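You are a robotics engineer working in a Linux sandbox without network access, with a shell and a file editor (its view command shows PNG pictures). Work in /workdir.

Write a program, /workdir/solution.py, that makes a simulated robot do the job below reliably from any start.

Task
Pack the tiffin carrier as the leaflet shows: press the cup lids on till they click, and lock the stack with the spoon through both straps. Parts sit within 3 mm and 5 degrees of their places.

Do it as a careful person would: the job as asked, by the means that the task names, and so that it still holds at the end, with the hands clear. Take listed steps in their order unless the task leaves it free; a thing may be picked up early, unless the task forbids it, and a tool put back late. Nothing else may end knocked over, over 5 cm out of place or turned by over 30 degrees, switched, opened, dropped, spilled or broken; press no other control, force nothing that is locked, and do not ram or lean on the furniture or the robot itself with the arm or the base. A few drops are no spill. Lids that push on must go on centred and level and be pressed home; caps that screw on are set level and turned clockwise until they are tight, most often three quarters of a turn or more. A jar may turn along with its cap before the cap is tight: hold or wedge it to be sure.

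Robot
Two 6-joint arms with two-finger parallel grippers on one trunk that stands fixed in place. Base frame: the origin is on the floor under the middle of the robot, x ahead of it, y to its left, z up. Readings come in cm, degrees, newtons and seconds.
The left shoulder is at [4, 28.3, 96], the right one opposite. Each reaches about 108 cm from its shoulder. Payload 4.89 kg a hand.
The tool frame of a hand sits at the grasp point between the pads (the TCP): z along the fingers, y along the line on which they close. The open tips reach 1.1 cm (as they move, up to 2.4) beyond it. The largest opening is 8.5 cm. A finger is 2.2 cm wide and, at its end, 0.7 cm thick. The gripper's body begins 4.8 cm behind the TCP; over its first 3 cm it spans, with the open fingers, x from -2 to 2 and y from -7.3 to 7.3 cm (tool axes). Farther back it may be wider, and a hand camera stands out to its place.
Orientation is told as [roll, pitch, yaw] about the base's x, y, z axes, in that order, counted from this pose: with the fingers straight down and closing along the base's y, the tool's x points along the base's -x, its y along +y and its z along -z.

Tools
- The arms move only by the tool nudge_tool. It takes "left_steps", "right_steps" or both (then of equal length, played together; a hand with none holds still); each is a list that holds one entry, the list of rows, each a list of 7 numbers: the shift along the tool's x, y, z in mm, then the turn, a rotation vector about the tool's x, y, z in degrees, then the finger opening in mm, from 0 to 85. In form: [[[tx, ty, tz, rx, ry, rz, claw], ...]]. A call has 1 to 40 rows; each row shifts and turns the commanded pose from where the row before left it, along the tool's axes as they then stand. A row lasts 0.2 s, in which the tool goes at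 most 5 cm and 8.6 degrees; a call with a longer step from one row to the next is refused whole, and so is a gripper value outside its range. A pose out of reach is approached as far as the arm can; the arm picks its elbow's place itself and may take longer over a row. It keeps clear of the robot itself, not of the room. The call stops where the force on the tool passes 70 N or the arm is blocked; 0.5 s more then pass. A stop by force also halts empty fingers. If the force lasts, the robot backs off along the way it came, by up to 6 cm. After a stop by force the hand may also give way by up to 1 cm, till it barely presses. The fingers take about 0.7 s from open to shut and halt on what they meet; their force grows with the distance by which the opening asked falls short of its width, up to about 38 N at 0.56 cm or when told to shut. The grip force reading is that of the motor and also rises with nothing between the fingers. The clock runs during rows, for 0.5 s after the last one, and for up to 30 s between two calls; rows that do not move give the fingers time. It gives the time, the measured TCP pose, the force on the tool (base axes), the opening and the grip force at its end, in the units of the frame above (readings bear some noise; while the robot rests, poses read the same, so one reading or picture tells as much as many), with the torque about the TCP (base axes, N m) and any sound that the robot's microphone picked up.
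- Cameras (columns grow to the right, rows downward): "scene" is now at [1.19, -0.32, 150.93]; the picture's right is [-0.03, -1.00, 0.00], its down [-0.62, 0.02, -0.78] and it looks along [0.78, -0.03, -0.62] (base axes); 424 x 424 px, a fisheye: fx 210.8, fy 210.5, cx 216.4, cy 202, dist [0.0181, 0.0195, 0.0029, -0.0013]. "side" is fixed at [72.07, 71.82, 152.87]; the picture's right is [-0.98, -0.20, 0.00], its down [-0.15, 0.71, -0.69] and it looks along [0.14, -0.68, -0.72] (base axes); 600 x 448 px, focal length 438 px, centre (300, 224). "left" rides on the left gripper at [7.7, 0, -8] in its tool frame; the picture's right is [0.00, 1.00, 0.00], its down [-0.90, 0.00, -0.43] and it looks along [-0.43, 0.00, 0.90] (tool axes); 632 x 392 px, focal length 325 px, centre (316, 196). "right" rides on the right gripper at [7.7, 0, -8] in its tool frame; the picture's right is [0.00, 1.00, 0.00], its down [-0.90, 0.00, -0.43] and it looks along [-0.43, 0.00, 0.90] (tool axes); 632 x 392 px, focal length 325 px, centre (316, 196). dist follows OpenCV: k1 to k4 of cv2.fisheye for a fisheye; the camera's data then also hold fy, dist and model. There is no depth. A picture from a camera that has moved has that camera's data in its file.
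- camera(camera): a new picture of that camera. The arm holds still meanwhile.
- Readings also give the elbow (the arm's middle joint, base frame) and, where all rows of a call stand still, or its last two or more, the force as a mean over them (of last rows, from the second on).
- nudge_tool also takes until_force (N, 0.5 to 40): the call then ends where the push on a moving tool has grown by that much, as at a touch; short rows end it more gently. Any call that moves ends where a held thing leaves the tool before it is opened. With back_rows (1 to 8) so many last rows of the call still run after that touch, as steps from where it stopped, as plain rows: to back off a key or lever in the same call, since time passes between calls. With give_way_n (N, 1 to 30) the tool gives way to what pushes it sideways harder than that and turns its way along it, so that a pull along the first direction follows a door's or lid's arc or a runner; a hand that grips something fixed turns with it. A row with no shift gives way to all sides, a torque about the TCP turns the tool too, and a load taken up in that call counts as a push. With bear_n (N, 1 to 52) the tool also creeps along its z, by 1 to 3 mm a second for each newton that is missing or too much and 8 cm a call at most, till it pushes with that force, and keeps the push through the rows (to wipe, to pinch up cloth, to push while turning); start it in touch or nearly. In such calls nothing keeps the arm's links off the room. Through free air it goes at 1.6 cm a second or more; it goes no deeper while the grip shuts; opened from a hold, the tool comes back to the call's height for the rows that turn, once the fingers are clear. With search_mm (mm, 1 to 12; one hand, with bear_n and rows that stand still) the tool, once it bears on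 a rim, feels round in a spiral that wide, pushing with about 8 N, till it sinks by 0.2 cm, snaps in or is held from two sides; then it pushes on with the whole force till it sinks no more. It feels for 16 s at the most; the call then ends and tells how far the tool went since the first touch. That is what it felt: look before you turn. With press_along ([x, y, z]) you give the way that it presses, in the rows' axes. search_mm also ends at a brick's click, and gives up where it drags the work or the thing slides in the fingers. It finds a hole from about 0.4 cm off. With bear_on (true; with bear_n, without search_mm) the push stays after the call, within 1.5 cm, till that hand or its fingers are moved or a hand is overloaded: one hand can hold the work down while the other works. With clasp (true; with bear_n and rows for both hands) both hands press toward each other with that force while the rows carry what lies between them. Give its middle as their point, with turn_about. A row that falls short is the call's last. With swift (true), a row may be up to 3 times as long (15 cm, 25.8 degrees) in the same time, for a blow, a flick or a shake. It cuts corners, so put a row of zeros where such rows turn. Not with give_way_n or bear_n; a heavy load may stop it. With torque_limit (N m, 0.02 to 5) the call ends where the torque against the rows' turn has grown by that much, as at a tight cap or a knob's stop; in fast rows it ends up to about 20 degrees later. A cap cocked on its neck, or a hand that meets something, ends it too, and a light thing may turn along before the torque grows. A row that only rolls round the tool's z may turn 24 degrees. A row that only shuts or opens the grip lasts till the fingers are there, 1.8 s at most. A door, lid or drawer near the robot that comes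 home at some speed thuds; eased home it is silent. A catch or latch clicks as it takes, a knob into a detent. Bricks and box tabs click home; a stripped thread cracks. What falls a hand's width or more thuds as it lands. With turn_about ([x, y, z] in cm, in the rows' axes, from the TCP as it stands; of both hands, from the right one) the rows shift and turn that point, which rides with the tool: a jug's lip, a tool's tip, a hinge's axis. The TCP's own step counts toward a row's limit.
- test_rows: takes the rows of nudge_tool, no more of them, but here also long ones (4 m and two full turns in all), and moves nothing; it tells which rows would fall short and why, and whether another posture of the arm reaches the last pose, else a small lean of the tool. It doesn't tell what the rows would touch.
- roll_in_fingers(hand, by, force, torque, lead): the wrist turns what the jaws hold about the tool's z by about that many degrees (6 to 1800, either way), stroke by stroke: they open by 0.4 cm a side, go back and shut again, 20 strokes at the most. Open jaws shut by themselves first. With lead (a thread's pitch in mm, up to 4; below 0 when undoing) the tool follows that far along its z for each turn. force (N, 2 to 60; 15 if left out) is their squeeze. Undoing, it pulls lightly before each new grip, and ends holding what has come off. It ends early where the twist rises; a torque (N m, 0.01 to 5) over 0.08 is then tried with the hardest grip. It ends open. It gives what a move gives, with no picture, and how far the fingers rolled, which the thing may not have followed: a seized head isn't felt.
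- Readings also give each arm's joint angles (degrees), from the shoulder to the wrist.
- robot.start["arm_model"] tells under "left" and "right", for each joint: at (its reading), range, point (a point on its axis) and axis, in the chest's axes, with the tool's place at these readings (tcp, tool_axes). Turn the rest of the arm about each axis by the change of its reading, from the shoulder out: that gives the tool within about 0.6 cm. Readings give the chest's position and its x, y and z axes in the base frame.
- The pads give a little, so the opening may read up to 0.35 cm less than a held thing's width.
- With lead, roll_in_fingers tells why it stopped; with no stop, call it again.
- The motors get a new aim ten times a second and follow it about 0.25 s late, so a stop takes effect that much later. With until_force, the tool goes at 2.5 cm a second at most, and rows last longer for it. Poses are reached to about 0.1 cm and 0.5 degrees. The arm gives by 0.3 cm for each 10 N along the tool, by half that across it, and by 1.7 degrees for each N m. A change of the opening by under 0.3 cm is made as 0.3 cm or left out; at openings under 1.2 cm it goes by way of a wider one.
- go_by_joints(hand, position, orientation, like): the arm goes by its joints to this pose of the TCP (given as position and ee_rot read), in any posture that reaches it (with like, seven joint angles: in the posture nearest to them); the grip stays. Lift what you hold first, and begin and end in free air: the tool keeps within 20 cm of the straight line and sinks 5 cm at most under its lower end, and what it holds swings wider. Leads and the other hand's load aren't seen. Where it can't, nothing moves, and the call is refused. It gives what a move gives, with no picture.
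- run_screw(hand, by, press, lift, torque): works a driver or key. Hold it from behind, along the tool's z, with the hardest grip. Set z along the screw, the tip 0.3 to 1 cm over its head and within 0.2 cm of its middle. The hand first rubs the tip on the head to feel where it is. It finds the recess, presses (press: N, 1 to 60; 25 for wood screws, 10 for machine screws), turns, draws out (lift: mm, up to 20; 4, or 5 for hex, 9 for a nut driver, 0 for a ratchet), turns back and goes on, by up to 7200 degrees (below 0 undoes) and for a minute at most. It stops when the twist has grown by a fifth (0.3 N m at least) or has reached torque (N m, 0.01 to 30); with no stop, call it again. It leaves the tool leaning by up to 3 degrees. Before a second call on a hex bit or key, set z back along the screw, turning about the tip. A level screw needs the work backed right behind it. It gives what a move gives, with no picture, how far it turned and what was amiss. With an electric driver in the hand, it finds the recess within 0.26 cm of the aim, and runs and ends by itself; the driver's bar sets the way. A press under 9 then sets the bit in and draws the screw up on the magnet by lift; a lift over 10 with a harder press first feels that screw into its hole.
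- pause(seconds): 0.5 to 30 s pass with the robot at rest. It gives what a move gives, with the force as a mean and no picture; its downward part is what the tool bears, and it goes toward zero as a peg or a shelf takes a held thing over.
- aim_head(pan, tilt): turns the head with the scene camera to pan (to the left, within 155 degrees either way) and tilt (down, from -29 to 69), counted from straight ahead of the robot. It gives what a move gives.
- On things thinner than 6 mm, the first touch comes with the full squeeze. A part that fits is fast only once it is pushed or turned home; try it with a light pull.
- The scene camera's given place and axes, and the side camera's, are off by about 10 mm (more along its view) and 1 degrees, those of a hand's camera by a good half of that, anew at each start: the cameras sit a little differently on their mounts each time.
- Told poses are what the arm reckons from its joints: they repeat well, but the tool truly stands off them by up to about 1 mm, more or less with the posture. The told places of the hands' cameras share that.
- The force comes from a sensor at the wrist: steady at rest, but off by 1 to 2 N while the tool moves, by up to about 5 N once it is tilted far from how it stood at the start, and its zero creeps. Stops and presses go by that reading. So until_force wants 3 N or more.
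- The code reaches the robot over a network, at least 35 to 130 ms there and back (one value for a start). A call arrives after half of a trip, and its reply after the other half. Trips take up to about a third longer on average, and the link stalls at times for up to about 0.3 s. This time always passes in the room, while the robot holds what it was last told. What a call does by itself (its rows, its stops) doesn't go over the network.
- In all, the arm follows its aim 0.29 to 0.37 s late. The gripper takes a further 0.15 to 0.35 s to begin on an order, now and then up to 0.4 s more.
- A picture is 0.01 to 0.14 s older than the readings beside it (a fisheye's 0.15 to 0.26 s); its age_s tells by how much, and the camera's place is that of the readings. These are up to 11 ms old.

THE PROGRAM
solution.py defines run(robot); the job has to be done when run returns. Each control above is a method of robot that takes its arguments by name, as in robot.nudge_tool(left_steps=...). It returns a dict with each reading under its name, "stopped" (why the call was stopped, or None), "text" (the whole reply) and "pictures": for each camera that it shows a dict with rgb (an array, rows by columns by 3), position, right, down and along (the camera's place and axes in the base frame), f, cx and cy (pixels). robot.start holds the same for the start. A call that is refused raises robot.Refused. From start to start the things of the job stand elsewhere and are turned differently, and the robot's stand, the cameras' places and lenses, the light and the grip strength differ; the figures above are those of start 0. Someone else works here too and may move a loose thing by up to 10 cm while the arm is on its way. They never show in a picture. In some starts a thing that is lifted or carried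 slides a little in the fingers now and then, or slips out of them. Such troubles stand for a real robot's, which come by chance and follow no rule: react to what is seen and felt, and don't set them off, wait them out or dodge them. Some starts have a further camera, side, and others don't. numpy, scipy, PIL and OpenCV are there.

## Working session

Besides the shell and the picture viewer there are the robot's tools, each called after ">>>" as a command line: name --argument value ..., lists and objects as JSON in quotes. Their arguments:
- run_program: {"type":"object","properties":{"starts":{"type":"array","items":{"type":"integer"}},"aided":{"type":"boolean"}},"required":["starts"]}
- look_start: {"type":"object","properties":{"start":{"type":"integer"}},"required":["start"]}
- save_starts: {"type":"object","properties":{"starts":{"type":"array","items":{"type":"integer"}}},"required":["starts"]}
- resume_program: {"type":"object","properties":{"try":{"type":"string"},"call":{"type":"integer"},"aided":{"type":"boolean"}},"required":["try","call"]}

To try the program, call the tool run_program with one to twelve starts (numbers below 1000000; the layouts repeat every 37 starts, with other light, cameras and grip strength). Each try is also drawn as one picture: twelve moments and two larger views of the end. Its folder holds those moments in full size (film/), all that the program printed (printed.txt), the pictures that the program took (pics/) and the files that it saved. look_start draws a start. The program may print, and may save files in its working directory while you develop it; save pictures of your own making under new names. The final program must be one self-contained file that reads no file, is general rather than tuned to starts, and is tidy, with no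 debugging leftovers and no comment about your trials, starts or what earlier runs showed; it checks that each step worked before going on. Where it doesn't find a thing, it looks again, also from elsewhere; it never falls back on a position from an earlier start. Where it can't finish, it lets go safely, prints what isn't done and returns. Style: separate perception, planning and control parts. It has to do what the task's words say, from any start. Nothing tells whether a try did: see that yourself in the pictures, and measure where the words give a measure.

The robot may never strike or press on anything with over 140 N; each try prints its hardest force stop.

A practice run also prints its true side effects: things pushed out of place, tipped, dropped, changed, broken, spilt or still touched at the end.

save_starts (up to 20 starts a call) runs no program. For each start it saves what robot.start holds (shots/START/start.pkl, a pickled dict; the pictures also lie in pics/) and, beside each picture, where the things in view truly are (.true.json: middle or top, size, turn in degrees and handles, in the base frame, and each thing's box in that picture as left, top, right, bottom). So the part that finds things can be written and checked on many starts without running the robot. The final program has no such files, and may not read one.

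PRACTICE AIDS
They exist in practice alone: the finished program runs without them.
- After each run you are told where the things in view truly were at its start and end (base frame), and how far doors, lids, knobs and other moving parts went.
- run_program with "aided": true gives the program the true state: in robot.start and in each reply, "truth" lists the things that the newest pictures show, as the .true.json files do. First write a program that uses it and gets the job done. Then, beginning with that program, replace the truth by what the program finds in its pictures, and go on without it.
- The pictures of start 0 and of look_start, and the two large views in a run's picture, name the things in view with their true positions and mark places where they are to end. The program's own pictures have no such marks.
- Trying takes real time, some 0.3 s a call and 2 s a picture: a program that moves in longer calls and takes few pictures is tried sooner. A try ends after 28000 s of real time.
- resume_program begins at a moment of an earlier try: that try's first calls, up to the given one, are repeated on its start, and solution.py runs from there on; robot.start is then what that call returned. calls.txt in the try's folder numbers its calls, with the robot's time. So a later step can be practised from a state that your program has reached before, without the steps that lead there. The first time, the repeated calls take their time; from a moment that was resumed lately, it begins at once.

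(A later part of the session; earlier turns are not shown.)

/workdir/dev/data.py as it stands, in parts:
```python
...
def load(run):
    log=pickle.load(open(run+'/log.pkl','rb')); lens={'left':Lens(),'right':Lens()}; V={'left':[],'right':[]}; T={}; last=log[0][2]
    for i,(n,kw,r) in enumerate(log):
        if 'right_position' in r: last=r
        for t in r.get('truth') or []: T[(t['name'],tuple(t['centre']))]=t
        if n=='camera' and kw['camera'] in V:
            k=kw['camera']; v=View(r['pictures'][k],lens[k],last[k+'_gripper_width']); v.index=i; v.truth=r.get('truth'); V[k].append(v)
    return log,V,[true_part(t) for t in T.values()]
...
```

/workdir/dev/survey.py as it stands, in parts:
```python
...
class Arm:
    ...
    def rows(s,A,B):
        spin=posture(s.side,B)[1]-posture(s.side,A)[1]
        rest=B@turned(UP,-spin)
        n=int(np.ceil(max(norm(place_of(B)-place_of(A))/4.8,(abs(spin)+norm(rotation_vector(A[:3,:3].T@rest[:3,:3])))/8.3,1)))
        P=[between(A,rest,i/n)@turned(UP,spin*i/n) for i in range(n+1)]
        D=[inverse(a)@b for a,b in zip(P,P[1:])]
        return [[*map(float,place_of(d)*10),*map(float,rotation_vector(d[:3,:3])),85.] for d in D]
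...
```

```bash
cd /workdir; cat > dev/calls.py <<'E'
import sys,pickle
log,S=pickle.load(open(f'/workdir/runs/{sys.argv[1]}/log2.pkl','rb'))
for rg in sys.argv[2:]:
    a,b=map(int,rg.split('-'))
    for i in range(a,min(b+1,len(log))):
        n,kw,r=log[i]
        if n=='nudge_tool':
            s='right' if 'right_steps' in kw else 'left'; rows=kw[s+'_steps'][0]
            print(i,s[0],len(rows),'uf',kw.get('until_force'),'claw %.1f'%rows[-1][6],'t',r['time_s'],r[s+'_position'],r[s+'_ee_rot'],'F',r.get(s+'_mean force',r[s+'_wrist_force']),'T',r[s+'_torque'],'w',r[s+'_gripper_width'],'gf',r[s+'_grip_force'],(r['stopped'] or '')[8:70],r.get('heard',''))
        elif n=='camera': print(i,'camera')
    print()
E
python3 dev/calls.py 021_start6 310-324 | cut -c1-220; python3 dev/calls.py 021_start7 372-384 398-404 434-440 | cut -c1-220; python3 dev/calls.py 021_start0 96-107 | cut -c1-220
```

```text
310 r 9 uf 6.0 claw 58.0 t 867.7 [79.57, -34.11, 79.32] [0.0, -13.0, -38.9] F [-0.22, -0.18, 0.69] T [0.0, -0.04, 0.01] w 5.8 gf 0.1  
311 r 1 uf None claw 44.0 t 869.1 [79.57, -34.11, 79.32] [0.0, -13.0, -38.9] F [-0.3, -0.06, 0.78] T [0.06, -0.02, 0.01] w 4.41 gf 0.1  
312 r 1 uf None claw 40.6 t 870.7 [79.57, -34.12, 79.33] [0.3, -12.6, -39.0] F [-0.11, 0.05, 0.53] T [0.0, 0.0, -0.01] w 4.12 gf 0.0  
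313 r 1 uf None claw 37.2 t 872.2 [79.57, -34.12, 79.34] [0.3, -12.7, -39.0] F [-0.05, 0.01, 0.59] T [-0.03, 0.02, -0.02] w 3.76 gf 1.5  
314 r 2 uf None claw 37.2 t 873.3 [79.57, -34.12, 79.34] [0.3, -12.7, -39.0] F [-0.08, -0.09, 0.74] T [-0.04, -0.01, -0.01] w 3.76 gf 1.1  
315 r 10 uf 9.0 claw 37.2 t 876.0 [79.56, -33.89, 82.76] [-0.1, -13.0, -38.9] F [-0.57, 0.16, -0.15] T [-0.04, -0.09, -0.02] w 3.76 gf 0.5  
316 r 22 uf None claw 37.2 t 881.1 [69.55, -5.36, 97.7] [0.3, -12.0, -59.6] F [-0.04, -0.14, -0.22] T [0.07, 0.02, 0.02] w 3.76 gf 1.1  
317 camera
318 r 25 uf 6.0 claw 37.2 t 886.9 [70.62, -7.07, 87.59] [-0.1, -12.2, -59.9] F [-0.38, -0.43, 0.18] T [0.02, -0.08, 0.03] w 3.76 gf 0.6  
319 camera
320 r 11 uf 5.0 claw 37.2 t 889.9 [70.55, -7.11, 85.05] [0.0, -11.8, -59.4] F [-0.02, -0.21, 0.28] T [0.03, -0.03, 0.03] w 3.76 gf 0.8  
321 r 16 uf 3.0 claw 37.2 t 893.7 [70.64, -7.14, 84.05] [-0.1, -12.2, -59.4] F [-0.12, -0.17, 1.53] T [0.0, -0.02, 0.01] w 3.76 gf 0.4 in row 16 (right hand): the held thing left the tool; the comm 
322 r 10 uf 9.0 claw 37.2 t 896.4 [70.56, -7.16, 87.53] [-0.1, -12.2, -59.4] F [0.0, -0.35, -0.16] T [-0.01, -0.01, -0.02] w 3.76 gf 0.3  
323 r 23 uf 9.0 claw 37.2 t 901.7 [69.49, -5.39, 97.62] [0.1, -11.9, -59.8] F [-0.23, -0.13, -0.23] T [0.02, 0.04, -0.04] w 3.76 gf 1.1  
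324 r 11 uf None claw 85.0 t 905.3 [69.41, -1.2, 97.79] [0.1, 0.0, -94.8] F [0.11, -0.35, -0.49] T [0.06, -0.01, -0.01] w 8.53 gf 0.1  thud

372 r 9 uf 6.0 claw 58.0 t 1059.1 [66.29, -29.98, 79.19] [0.4, -11.5, -0.1] F [-0.79, -0.45, -0.89] T [0.09, -0.13, 0.04] w 5.85 gf 0.0  
373 r 1 uf None claw 44.0 t 1060.4 [66.29, -29.98, 79.19] [0.4, -11.5, -0.1] F [-0.86, -0.46, -0.85] T [0.1, -0.16, 0.04] w 4.45 gf 0.1  
374 r 1 uf None claw 40.6 t 1062.0 [66.29, -29.98, 79.19] [0.4, -11.5, -0.1] F [-0.9, -0.46, -0.87] T [0.12, -0.14, 0.04] w 4.03 gf 0.1  
375 r 1 uf None claw 37.2 t 1063.6 [66.28, -29.98, 79.22] [0.4, -11.5, -0.1] F [-0.96, -0.61, -0.38] T [0.11, -0.16, 0.04] w 3.77 gf 0.9  
376 r 2 uf None claw 37.2 t 1064.8 [66.28, -29.98, 79.22] [0.4, -11.5, -0.1] F [-0.93, -0.65, -0.1] T [0.11, -0.15, 0.04] w 3.8 gf 0.2  
377 r 9 uf 9.0 claw 37.2 t 1067.3 [66.2, -29.96, 82.61] [0.0, -11.8, 0.0] F [-1.15, -0.09, -1.71] T [0.03, -0.22, 0.01] w 3.77 gf 1.3  
378 r 20 uf None claw 37.2 t 1072.1 [69.76, -3.88, 97.67] [0.1, -12.0, -57.4] F [-0.99, 0.42, -0.77] T [-0.05, -0.14, 0.06] w 3.77 gf 0.7  
379 camera
380 r 25 uf 6.0 claw 37.2 t 1077.9 [71.08, -5.61, 87.5] [0.1, -12.0, -57.6] F [-1.44, 0.4, -0.72] T [-0.04, -0.19, 0.08] w 3.77 gf 0.8  
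381 camera
382 r 11 uf 5.0 claw 37.2 t 1081.0 [70.99, -5.6, 84.96] [0.1, -12.0, -57.6] F [-1.05, 0.34, -0.57] T [-0.01, -0.15, 0.06] w 3.77 gf 0.2  
383 r 15 uf 3.0 claw 37.2 t 1084.7 [71.09, -5.69, 83.96] [-0.3, -11.7, -57.5] F [-1.33, 0.28, 0.95] T [-0.04, -0.15, 0.08] w 3.77 gf 1.3  
384 r 1 uf None claw 44.0 t 1086.0 [71.09, -5.69, 83.96] [-0.3, -11.7, -57.5] F [-1.2, 0.48, 0.11] T [-0.03, -0.19, 0.08] w 4.45 gf 0.1  

398 r 9 uf 6.0 claw 58.0 t 1123.8 [80.39, -34.58, 79.19] [-0.1, -12.3, -0.2] F [-0.8, -0.03, -0.81] T [0.02, -0.15, 0.03] w 5.88 gf 0.0  
399 r 1 uf None claw 44.0 t 1125.3 [80.39, -34.58, 79.19] [-0.1, -12.3, 0.3] F [-0.7, -0.08, -0.81] T [0.07, -0.1, 0.03] w 4.47 gf 0.1  
400 r 1 uf None claw 40.6 t 1126.9 [80.39, -34.58, 79.19] [-0.1, -12.3, 0.3] F [-0.66, -0.1, -0.79] T [0.03, -0.08, 0.03] w 4.08 gf 0.1  
401 r 1 uf None claw 37.2 t 1128.8 [80.38, -34.57, 79.2] [-0.1, -12.3, 0.3] F [-0.67, -0.03, -0.74] T [0.02, -0.11, 0.03] w 3.72 gf 0.1 in row 1 (right hand): the held thing left the tool; the comma 
402 r 2 uf None claw 37.2 t 1129.9 [80.39, -34.57, 79.2] [-0.1, -12.3, 0.3] F [-0.61, 0.18, -0.88] T [0.02, -0.11, 0.03] w 3.72 gf 0.1  
403 r 9 uf 9.0 claw 37.2 t 1132.5 [80.37, -34.56, 82.65] [-0.1, -12.3, 0.3] F [-0.85, 0.04, -1.2] T [0.03, -0.13, 0.02] w 3.72 gf 0.0  
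404 r 23 uf None claw 37.2 t 1137.8 [69.88, -2.54, 97.49] [-0.1, -11.8, 62.2] F [-0.14, -0.09, -0.91] T [0.07, -0.06, 0.02] w 3.72 gf 0.0  

434 r 10 uf 6.0 claw 58.0 t 1209.8 [80.4, -34.57, 79.12] [0.1, -12.4, -7.8] F [-0.46, -0.29, -0.92] T [0.06, -0.1, 0.02] w 5.8 gf 0.0  
435 r 1 uf None claw 44.0 t 1211.3 [80.4, -34.57, 79.12] [0.1, -12.4, -7.8] F [-0.5, -0.26, -0.93] T [0.07, -0.08, 0.01] w 4.39 gf 0.1  
436 r 1 uf None claw 40.6 t 1212.9 [80.46, -34.47, 79.12] [0.1, -12.4, -7.8] F [-0.54, -0.26, -1.0] T [0.06, -0.1, 0.02] w 4.11 gf 0.0  
437 r 1 uf None claw 37.2 t 1214.5 [80.46, -34.47, 79.13] [0.1, -12.4, -7.8] F [-0.55, -0.26, -0.87] T [0.08, -0.08, 0.01] w 3.77 gf 0.4  
438 r 2 uf None claw 37.2 t 1215.7 [80.46, -34.47, 79.13] [0.1, -12.4, -7.8] F [-0.52, -0.24, -0.78] T [0.07, -0.07, 0.02] w 3.77 gf 0.8  
439 r 9 uf 9.0 claw 37.2 t 1218.2 [80.51, -34.6, 82.49] [0.2, -11.9, -7.8] F [-0.65, 0.14, -1.66] T [0.03, -0.11, 0.0] w 3.72 gf 0.3  
440 r 23 uf None claw 37.2 t 1223.6 [69.73, -2.62, 97.62] [0.0, -12.1, 62.3] F [-0.05, -0.24, -1.1] T [0.08, -0.01, 0.01] w 3.72 gf 0.8  

96 r 11 uf 5.0 claw 0.0 t 258.8 [83.37, -5.34, 79.96] [0.3, 1.1, 1.1] F [1.36, 0.69, -0.71] T [-0.13, 0.22, 0.02] w 4.71 gf 37.9  
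97 r 20 uf 4.0 claw 0.0 t 262.3 [83.39, -5.34, 78.99] [0.3, 1.1, 1.1] F [0.5, 0.0, 1.3] T [-0.01, 0.05, 0.01] w 4.71 gf 37.6 in row 14 (right hand): the force on the tool changed by as mu 
98 r 1 uf None claw 52.0 t 263.6 [83.39, -5.34, 78.99] [0.3, 1.1, 1.1] F [0.87, 0.26, 1.19] T [-0.03, 0.12, 0.01] w 5.19 gf 0.0  
99 r 2 uf None claw 52.0 t 264.8 [83.39, -5.34, 78.99] [0.3, 1.1, 1.1] F [0.82, 0.28, 1.18] T [-0.09, 0.12, 0.02] w 5.19 gf 0.0  
100 r 10 uf 9.0 claw 52.0 t 267.6 [83.17, -5.3, 82.51] [0.3, 0.5, 1.1] F [0.66, -0.1, -0.56] T [0.03, 0.09, 0.0] w 5.19 gf 0.0  
101 r 34 uf 9.0 claw 52.0 t 275.1 [83.53, -5.44, 98.22] [0.3, 0.9, 1.1] F [0.84, 0.31, -0.56] T [-0.07, 0.16, -0.02] w 5.19 gf 0.1  
102 l 7 uf None claw 85.0 t 280.7 [42.2, 40.04, 108.0] [0.3, 0.1, 0.1] F [0.19, -0.08, 0.55] T [0.02, -0.01, 0.0] w 8.49 gf 0.1  
103 l 7 uf None claw 85.0 t 283.1 [42.08, 40.05, 108.03] [-0.2, 0.1, 0.1] F [0.02, 0.18, 0.33] T [0.04, -0.01, 0.0] w 8.49 gf 0.1  
104 l 7 uf None claw 85.0 t 285.5 [42.19, 39.91, 107.9] [-0.3, -0.4, -0.4] F [0.79, 0.04, 0.02] T [0.03, 0.17, 0.0] w 8.49 gf 0.0  
105 l 7 uf None claw 85.0 t 287.9 [42.21, 40.06, 108.05] [0.3, 0.1, 0.1] F [0.29, 0.43, 0.13] T [-0.04, 0.08, 0.0] w 8.49 gf 0.0  
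106 l 7 uf None claw 85.0 t 290.2 [42.09, 40.07, 107.95] [-0.2, 0.1, 0.1] F [0.05, 0.02, 0.21] T [0.06, 0.03, 0.0] w 8.49 gf 0.1  
107 l 7 uf None claw 85.0 t 292.6 [42.21, 39.94, 108.02] [-0.2, 0.1, 0.1] F [-0.06, 0.14, -0.12] T [0.01, 0.02, 0.0] w 8.49 gf 0.2  
```

```bash
cd /workdir; cat > /tmp/a.py <<'E'
import pickle,glob,re
for f in sorted(glob.glob('/workdir/runs/01[0-6]*/log.pkl')):
    log=pickle.load(open(f,'rb'))
    for i,(n,kw,r) in enumerate(log):
        if n=='nudge_tool':
            s='right' if 'right_steps' in kw else 'left'; c=kw[s+'_steps'][0][-1][6]
            if 25<c<43: print(f[14:24],i,len(kw[s+'_steps'][0]),round(c,1),r[s+'_position'],r[s+'_gripper_width'],r[s+'_grip_force'],(r['stopped'] or '')[:60],r.get('heard',''))
        for t in r.get('truth') or []:
            if 'dumpl' in t['name']: d=t
print(d)
E
python3 /tmp/a.py | cut -c1-200 | head -70; ls runs/014_start6; cat runs/014_start6/printed.txt | tail -30 | cut -c1-200
```

```text
011_start6 33 13 35.0 [72.29, -21.46, 82.1] 3.49 0.0  
011_start6 35 1 35.0 [72.26, -21.39, 79.12] 3.49 0.0  
011_start6 61 1 30.0 [74.7, -3.27, 86.06] 1.41 0.1  
011_start6 62 5 30.0 [74.6, -3.35, 104.51] 1.41 0.1  
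012_start6 20 21 35.0 [72.18, -29.22, 82.12] 3.57 0.1  
012_start6 21 1 35.0 [72.18, -29.23, 79.11] 3.57 0.1  
012_start6 36 13 35.0 [62.1, -42.02, 103.11] 3.57 0.0  
013_start6 16 29 35.0 [72.3, -29.22, 82.13] 3.57 0.1  
013_start6 17 1 35.0 [72.25, -29.11, 79.11] 3.57 0.0  
013_start6 35 20 35.0 [69.51, -48.2, 82.12] 3.57 0.1  
013_start6 36 1 35.0 [69.48, -48.2, 79.1] 3.57 0.1  
013_start6 50 17 30.0 [79.6, 11.17, 95.1] 2.96 0.0  
013_start6 51 3 30.0 [79.6, 11.16, 85.05] 2.96 0.1  
013_start6 53 1 30.0 [79.63, 11.15, 81.09] 2.96 0.1  
014_start6 1 6 30.0 [83.8, -42.44, 83.25] 3.0 0.0  
014_start6 3 1 30.0 [83.83, -42.46, 80.23] 3.0 0.0  
014_start6 33 1 37.0 [80.05, -27.87, 89.89] 3.53 0.0  
014_start6 34 3 37.0 [80.05, -27.87, 89.89] 3.53 0.1  
014_start6 35 3 37.0 [79.65, -28.06, 101.06] 3.67 0.0  
014_start6 37 6 37.0 [72.53, -2.14, 100.87] 3.67 0.1  
014_start6 38 4 37.0 [73.35, -0.77, 86.91] 3.67 0.0  
014_start6 40 19 37.0 [73.37, -0.78, 83.2] 3.67 0.0  
014_start6 49 1 35.0 [79.75, -34.97, 85.38] 3.67 6.1  
014_start6 50 3 35.0 [79.8, -34.97, 85.39] 3.67 5.6  
014_start6 51 4 35.0 [79.69, -34.78, 100.59] 3.49 0.0  
014_start6 53 24 35.0 [72.65, -4.22, 100.42] 3.49 0.2  
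014_start6 54 4 35.0 [73.47, -5.62, 86.32] 3.49 0.1  
014_start6 56 16 35.0 [73.45, -5.61, 83.24] 3.49 0.1  
014_start6 100 17 35.0 [86.5, -26.09, 85.54] 3.57 0.1  
014_start6 102 1 35.0 [86.52, -26.09, 82.5] 3.57 0.1  
014_start6 111 1 35.0 [71.91, -3.18, 95.95] 3.57 0.2  thud
014_start6 112 2 35.0 [71.9, -3.19, 101.92] 3.57 0.0  
015_start0 4 1 35.0 [90.57, -20.94, 78.84] 3.51 0.4 stopped in row 1 (right hand): the held thing left the tool; 
015_start0 5 3 35.0 [90.57, -20.94, 78.85] 3.51 0.4  
015_start0 6 3 35.0 [90.58, -20.99, 90.89] 3.57 0.5  
015_start0 8 6 35.0 [90.59, -21.0, 81.9] 3.51 0.8  
015_start0 10 7 35.0 [90.58, -21.01, 78.84] 3.51 0.8  
015_start0 17 1 34.0 [87.31, -28.43, 78.91] 3.39 4.1  
015_start0 18 3 34.0 [87.31, -28.43, 78.91] 3.39 3.9  
015_start0 19 3 34.0 [87.27, -28.41, 90.85] 3.39 3.7  
015_start0 21 6 34.0 [87.28, -28.38, 81.87] 3.39 3.2  
015_start0 23 7 34.0 [87.29, -28.37, 78.89] 3.39 3.7  
015_start0 30 1 33.0 [90.59, -34.5, 78.82] 3.36 0.4 stopped in row 1 (right hand): the held thing left the tool; 
015_start0 31 3 33.0 [90.59, -34.5, 78.82] 3.39 0.8  
015_start0 32 3 33.0 [90.57, -34.51, 90.82] 3.39 0.9  
015_start0 34 6 33.0 [90.58, -34.49, 81.94] 3.39 1.1  
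015_start0 36 7 33.0 [90.59, -34.51, 78.86] 3.39 1.0  
015_start5 4 1 32.0 [73.86, -21.07, 78.9] 3.28 0.9 stopped in row 1 (right hand): the held thing left the tool; 
015_start5 5 3 32.0 [73.86, -21.07, 78.9] 3.28 0.8  
015_start5 6 3 32.0 [73.82, -20.99, 90.87] 3.28 0.4  
015_start5 8 6 32.0 [73.86, -21.06, 81.89] 3.28 0.8  
015_start5 10 7 32.0 [73.88, -21.04, 78.88] 3.28 1.1  
015_start5 17 1 30.0 [79.93, -21.73, 78.86] 3.09 1.3 stopped in row 1 (right hand): the held thing left the tool; 
015_start5 18 3 30.0 [79.93, -21.73, 78.86] 3.04 1.5  
015_start5 19 3 30.0 [79.96, -21.63, 90.93] 3.04 1.4  
015_start5 21 6 30.0 [79.98, -21.65, 81.94] 3.04 1.5  
015_start5 23 7 30.0 [79.95, -21.69, 78.87] 3.04 1.6  
015_start5 30 1 27.0 [75.47, -39.64, 78.97] 2.96 8.1  
015_start5 31 3 27.0 [75.47, -39.64, 78.97] 2.96 7.9  
015_start5 32 3 27.0 [75.48, -39.56, 90.9] 2.96 7.4  
015_start5 34 6 27.0 [75.5, -39.55, 81.94] 2.96 7.8  
015_start5 36 7 27.0 [75.48, -39.6, 79.0] 2.96 7.4  
015_start6 4 1 38.0 [79.49, -20.67, 78.89] 3.8 0.0 stopped in row 1 (right hand): the held thing left the tool; 
015_start6 5 3 38.0 [79.49, -20.67, 78.9] 3.84 0.5  
015_start6 6 3 38.0 [79.5, -20.68, 90.82] 3.84 0.5  
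015_start6 8 6 38.0 [79.54, -20.61, 81.86] 3.84 0.2  
015_start6 10 7 38.0 [79.53, -20.64, 78.85] 3.84 0.2  
015_start6 17 1 37.0 [79.68, -27.86, 78.86] 3.67 2.0  
015_start6 18 3 37.0 [79.68, -27.86, 78.86] 3.67 1.5  
015_start6 19 3 37.0 [79.7, -27.84, 90.94] 3.63 1.2  
calls.txt
film
film.png
log.pkl
out.txt
pics
printed.txt
solution.py
```

```bash
cd /workdir; python3 /tmp/a.py | cut -c1-200 | tail -n +71 | grep -v " 0.[01]  $" | head -60; ls shots | head -3; python3 - <<'E'
import json,glob
f=sorted(glob.glob('/workdir/shots/*/pics/*scene*.true.json'))[0]
d=json.load(open(f)); d=d if isinstance(d,list) else d.get('things',d)
for t in d:
    if 'dumpl' in t['name'] or 'spoon' in t['name'] or 'handle' in t['name']: print(t)
E
```

```text
015_start6 21 6 37.0 [79.69, -27.85, 81.94] 3.63 1.7  
015_start6 23 7 37.0 [79.69, -27.83, 78.86] 3.63 1.1  
015_start6 30 1 36.0 [79.8, -34.08, 78.9] 3.63 2.1  
015_start6 31 3 36.0 [79.8, -34.08, 78.9] 3.63 1.8  
015_start6 32 3 36.0 [79.65, -34.2, 90.93] 3.63 1.0  
015_start6 34 6 36.0 [79.74, -34.19, 81.95] 3.63 1.6  
015_start6 36 7 36.0 [79.81, -34.26, 78.9] 3.63 1.3  
016_start0 8 1 35.0 [90.55, -20.94, 78.84] 3.63 1.0 stopped in row 1 (right hand): the held thing left the tool; 
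016_start0 9 3 35.0 [90.55, -20.94, 78.85] 3.57 1.0  
016_start0 10 3 35.0 [90.56, -20.95, 90.81] 3.57 0.2  
016_start0 12 6 35.0 [90.56, -21.02, 81.89] 3.57 0.4  
016_start0 14 7 35.0 [90.57, -21.01, 78.84] 3.57 0.3  
016_start0 24 1 38.2 [87.29, -28.42, 78.86] 3.87 0.5  
016_start0 25 1 35.0 [87.27, -28.41, 78.82] 3.57 0.5 stopped in row 1 (right hand): the held thing left the tool; 
016_start0 26 3 35.0 [87.28, -28.41, 78.83] 3.57 0.8  
016_start0 27 3 35.0 [87.24, -28.45, 90.91] 3.57 0.9  
016_start0 29 6 35.0 [87.23, -28.39, 81.9] 3.57 0.7  
016_start0 31 7 35.0 [87.29, -28.4, 78.83] 3.57 1.0  
016_start0 41 1 38.2 [90.59, -34.46, 78.92] 3.72 1.0  
016_start0 42 1 35.0 [90.59, -34.45, 78.93] 3.51 3.2  
016_start0 43 3 35.0 [90.59, -34.45, 78.93] 3.51 3.0  
016_start0 44 3 35.0 [90.6, -34.58, 90.81] 3.51 1.8  
016_start0 46 6 35.0 [90.63, -34.54, 81.88] 3.51 2.4  
016_start0 48 7 35.0 [90.6, -34.54, 78.9] 3.51 2.4  
016_start5 7 1 36.2 [73.9, -21.08, 78.98] 3.53 2.0  
016_start5 8 1 33.0 [73.89, -21.08, 78.98] 3.36 4.3  
016_start5 9 3 33.0 [73.9, -21.08, 78.98] 3.36 4.0  
016_start5 10 3 33.0 [73.83, -21.02, 90.83] 3.36 3.8  
016_start5 12 6 33.0 [73.82, -21.03, 81.85] 3.36 4.0  
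016_start5 14 7 33.0 [73.85, -21.0, 78.93] 3.36 3.9  
016_start5 24 1 36.2 [79.95, -21.66, 78.83] 3.59 1.6  
016_start5 25 1 33.0 [79.94, -21.66, 78.78] 3.36 1.8 stopped in row 1 (right hand): the held thing left the tool; 
016_start5 26 3 33.0 [79.94, -21.66, 78.78] 3.36 1.2  
016_start5 27 3 33.0 [79.94, -21.66, 90.87] 3.36 0.8  
016_start5 29 6 33.0 [79.96, -21.67, 82.0] 3.36 1.0  
016_start5 31 7 33.0 [79.89, -21.68, 78.84] 3.36 1.4  
016_start5 40 1 39.4 [75.44, -39.65, 78.84] 3.93 0.4  
016_start5 41 1 36.2 [75.43, -39.64, 78.9] 3.53 2.4  
016_start5 42 1 33.0 [75.43, -39.65, 78.9] 3.36 4.3  
016_start5 43 3 33.0 [75.43, -39.65, 78.9] 3.36 4.4  
016_start5 44 3 33.0 [75.53, -39.55, 90.87] 3.36 3.8  
016_start5 46 6 33.0 [75.59, -39.55, 81.9] 3.36 3.9  
016_start5 48 7 33.0 [75.55, -39.57, 78.9] 3.36 4.1  
016_start6 7 1 37.0 [79.48, -20.67, 78.9] 3.93 0.2  
016_start6 8 3 37.0 [79.49, -20.67, 78.9] 3.76 0.8 stopped in row 1 (right hand): the held thing left the tool; 
016_start6 9 3 37.0 [79.53, -20.66, 90.84] 3.76 0.5  
016_start6 11 6 37.0 [79.47, -20.63, 81.88] 3.76 0.3  
016_start6 23 1 37.0 [79.68, -27.85, 78.85] 3.67 1.5  
016_start6 24 3 37.0 [79.68, -27.85, 78.85] 3.67 1.5  
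016_start6 25 3 37.0 [79.63, -27.87, 90.86] 3.67 1.1  
016_start6 27 6 37.0 [79.65, -27.85, 81.94] 3.67 1.1  
016_start6 29 7 37.0 [79.65, -27.86, 78.88] 3.67 1.5  
016_start6 39 1 37.0 [79.78, -34.14, 78.94] 3.67 2.2  
016_start6 40 3 37.0 [79.78, -34.14, 78.94] 3.67 1.1  
016_start6 41 3 37.0 [79.76, -34.15, 90.85] 3.63 1.2  
016_start6 43 6 37.0 [79.78, -34.18, 81.91] 3.63 1.0  
016_start6 45 7 37.0 [79.77, -34.18, 78.88] 3.63 1.7  
{'name': 'fried dumpling', 'centre': [80.0, -34.5, 77.4], 'size': [4.0, 4.0, 3.6], 'yaw': 171.0, 'tilt': 0, 'foot_top_z': [75.6, 79.2]}
0
1
10
{'name': 'fried dumpling', 'centre': [90.9, -21.0, 77.4], 'size': [4.0, 4.0, 3.6], 'yaw': 90.0, 'tilt': 0, 'foot_top_z': [75.6, 79.2]}
{'name': 'fried dumpling', 'centre': [87.6, -28.4, 77.4], 'size': [4.0, 4.0, 3.6], 'yaw': -155.0, 'tilt': 0, 'foot_top_z': [75.6, 79.2], 'box': [259, 200, 266, 207]}
{'name': 'tiffin handle', 'centre': [97.5, -26.5, 79.1], 'size': [14.8, 3.4, 5.5], 'yaw': -90.0, 'tilt': 0, 'foot_top_z': [76.4, 81.8], 'box': [243, 186, 268, 196]}
{'name': 'fried dumpling', 'centre': [90.9, -34.6, 77.4], 'size': [4.0, 4.0, 3.6], 'yaw': 170.0, 'tilt': 0, 'foot_top_z': [75.6, 79.2]}
{'name': 'locking spoon', 'centre': [103.3, -30.0, 76.7], 'size': [21.5, 3.2, 0.8], 'yaw': -90.0, 'tilt': 0, 'foot_top_z': [76.3, 77.1]}
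```

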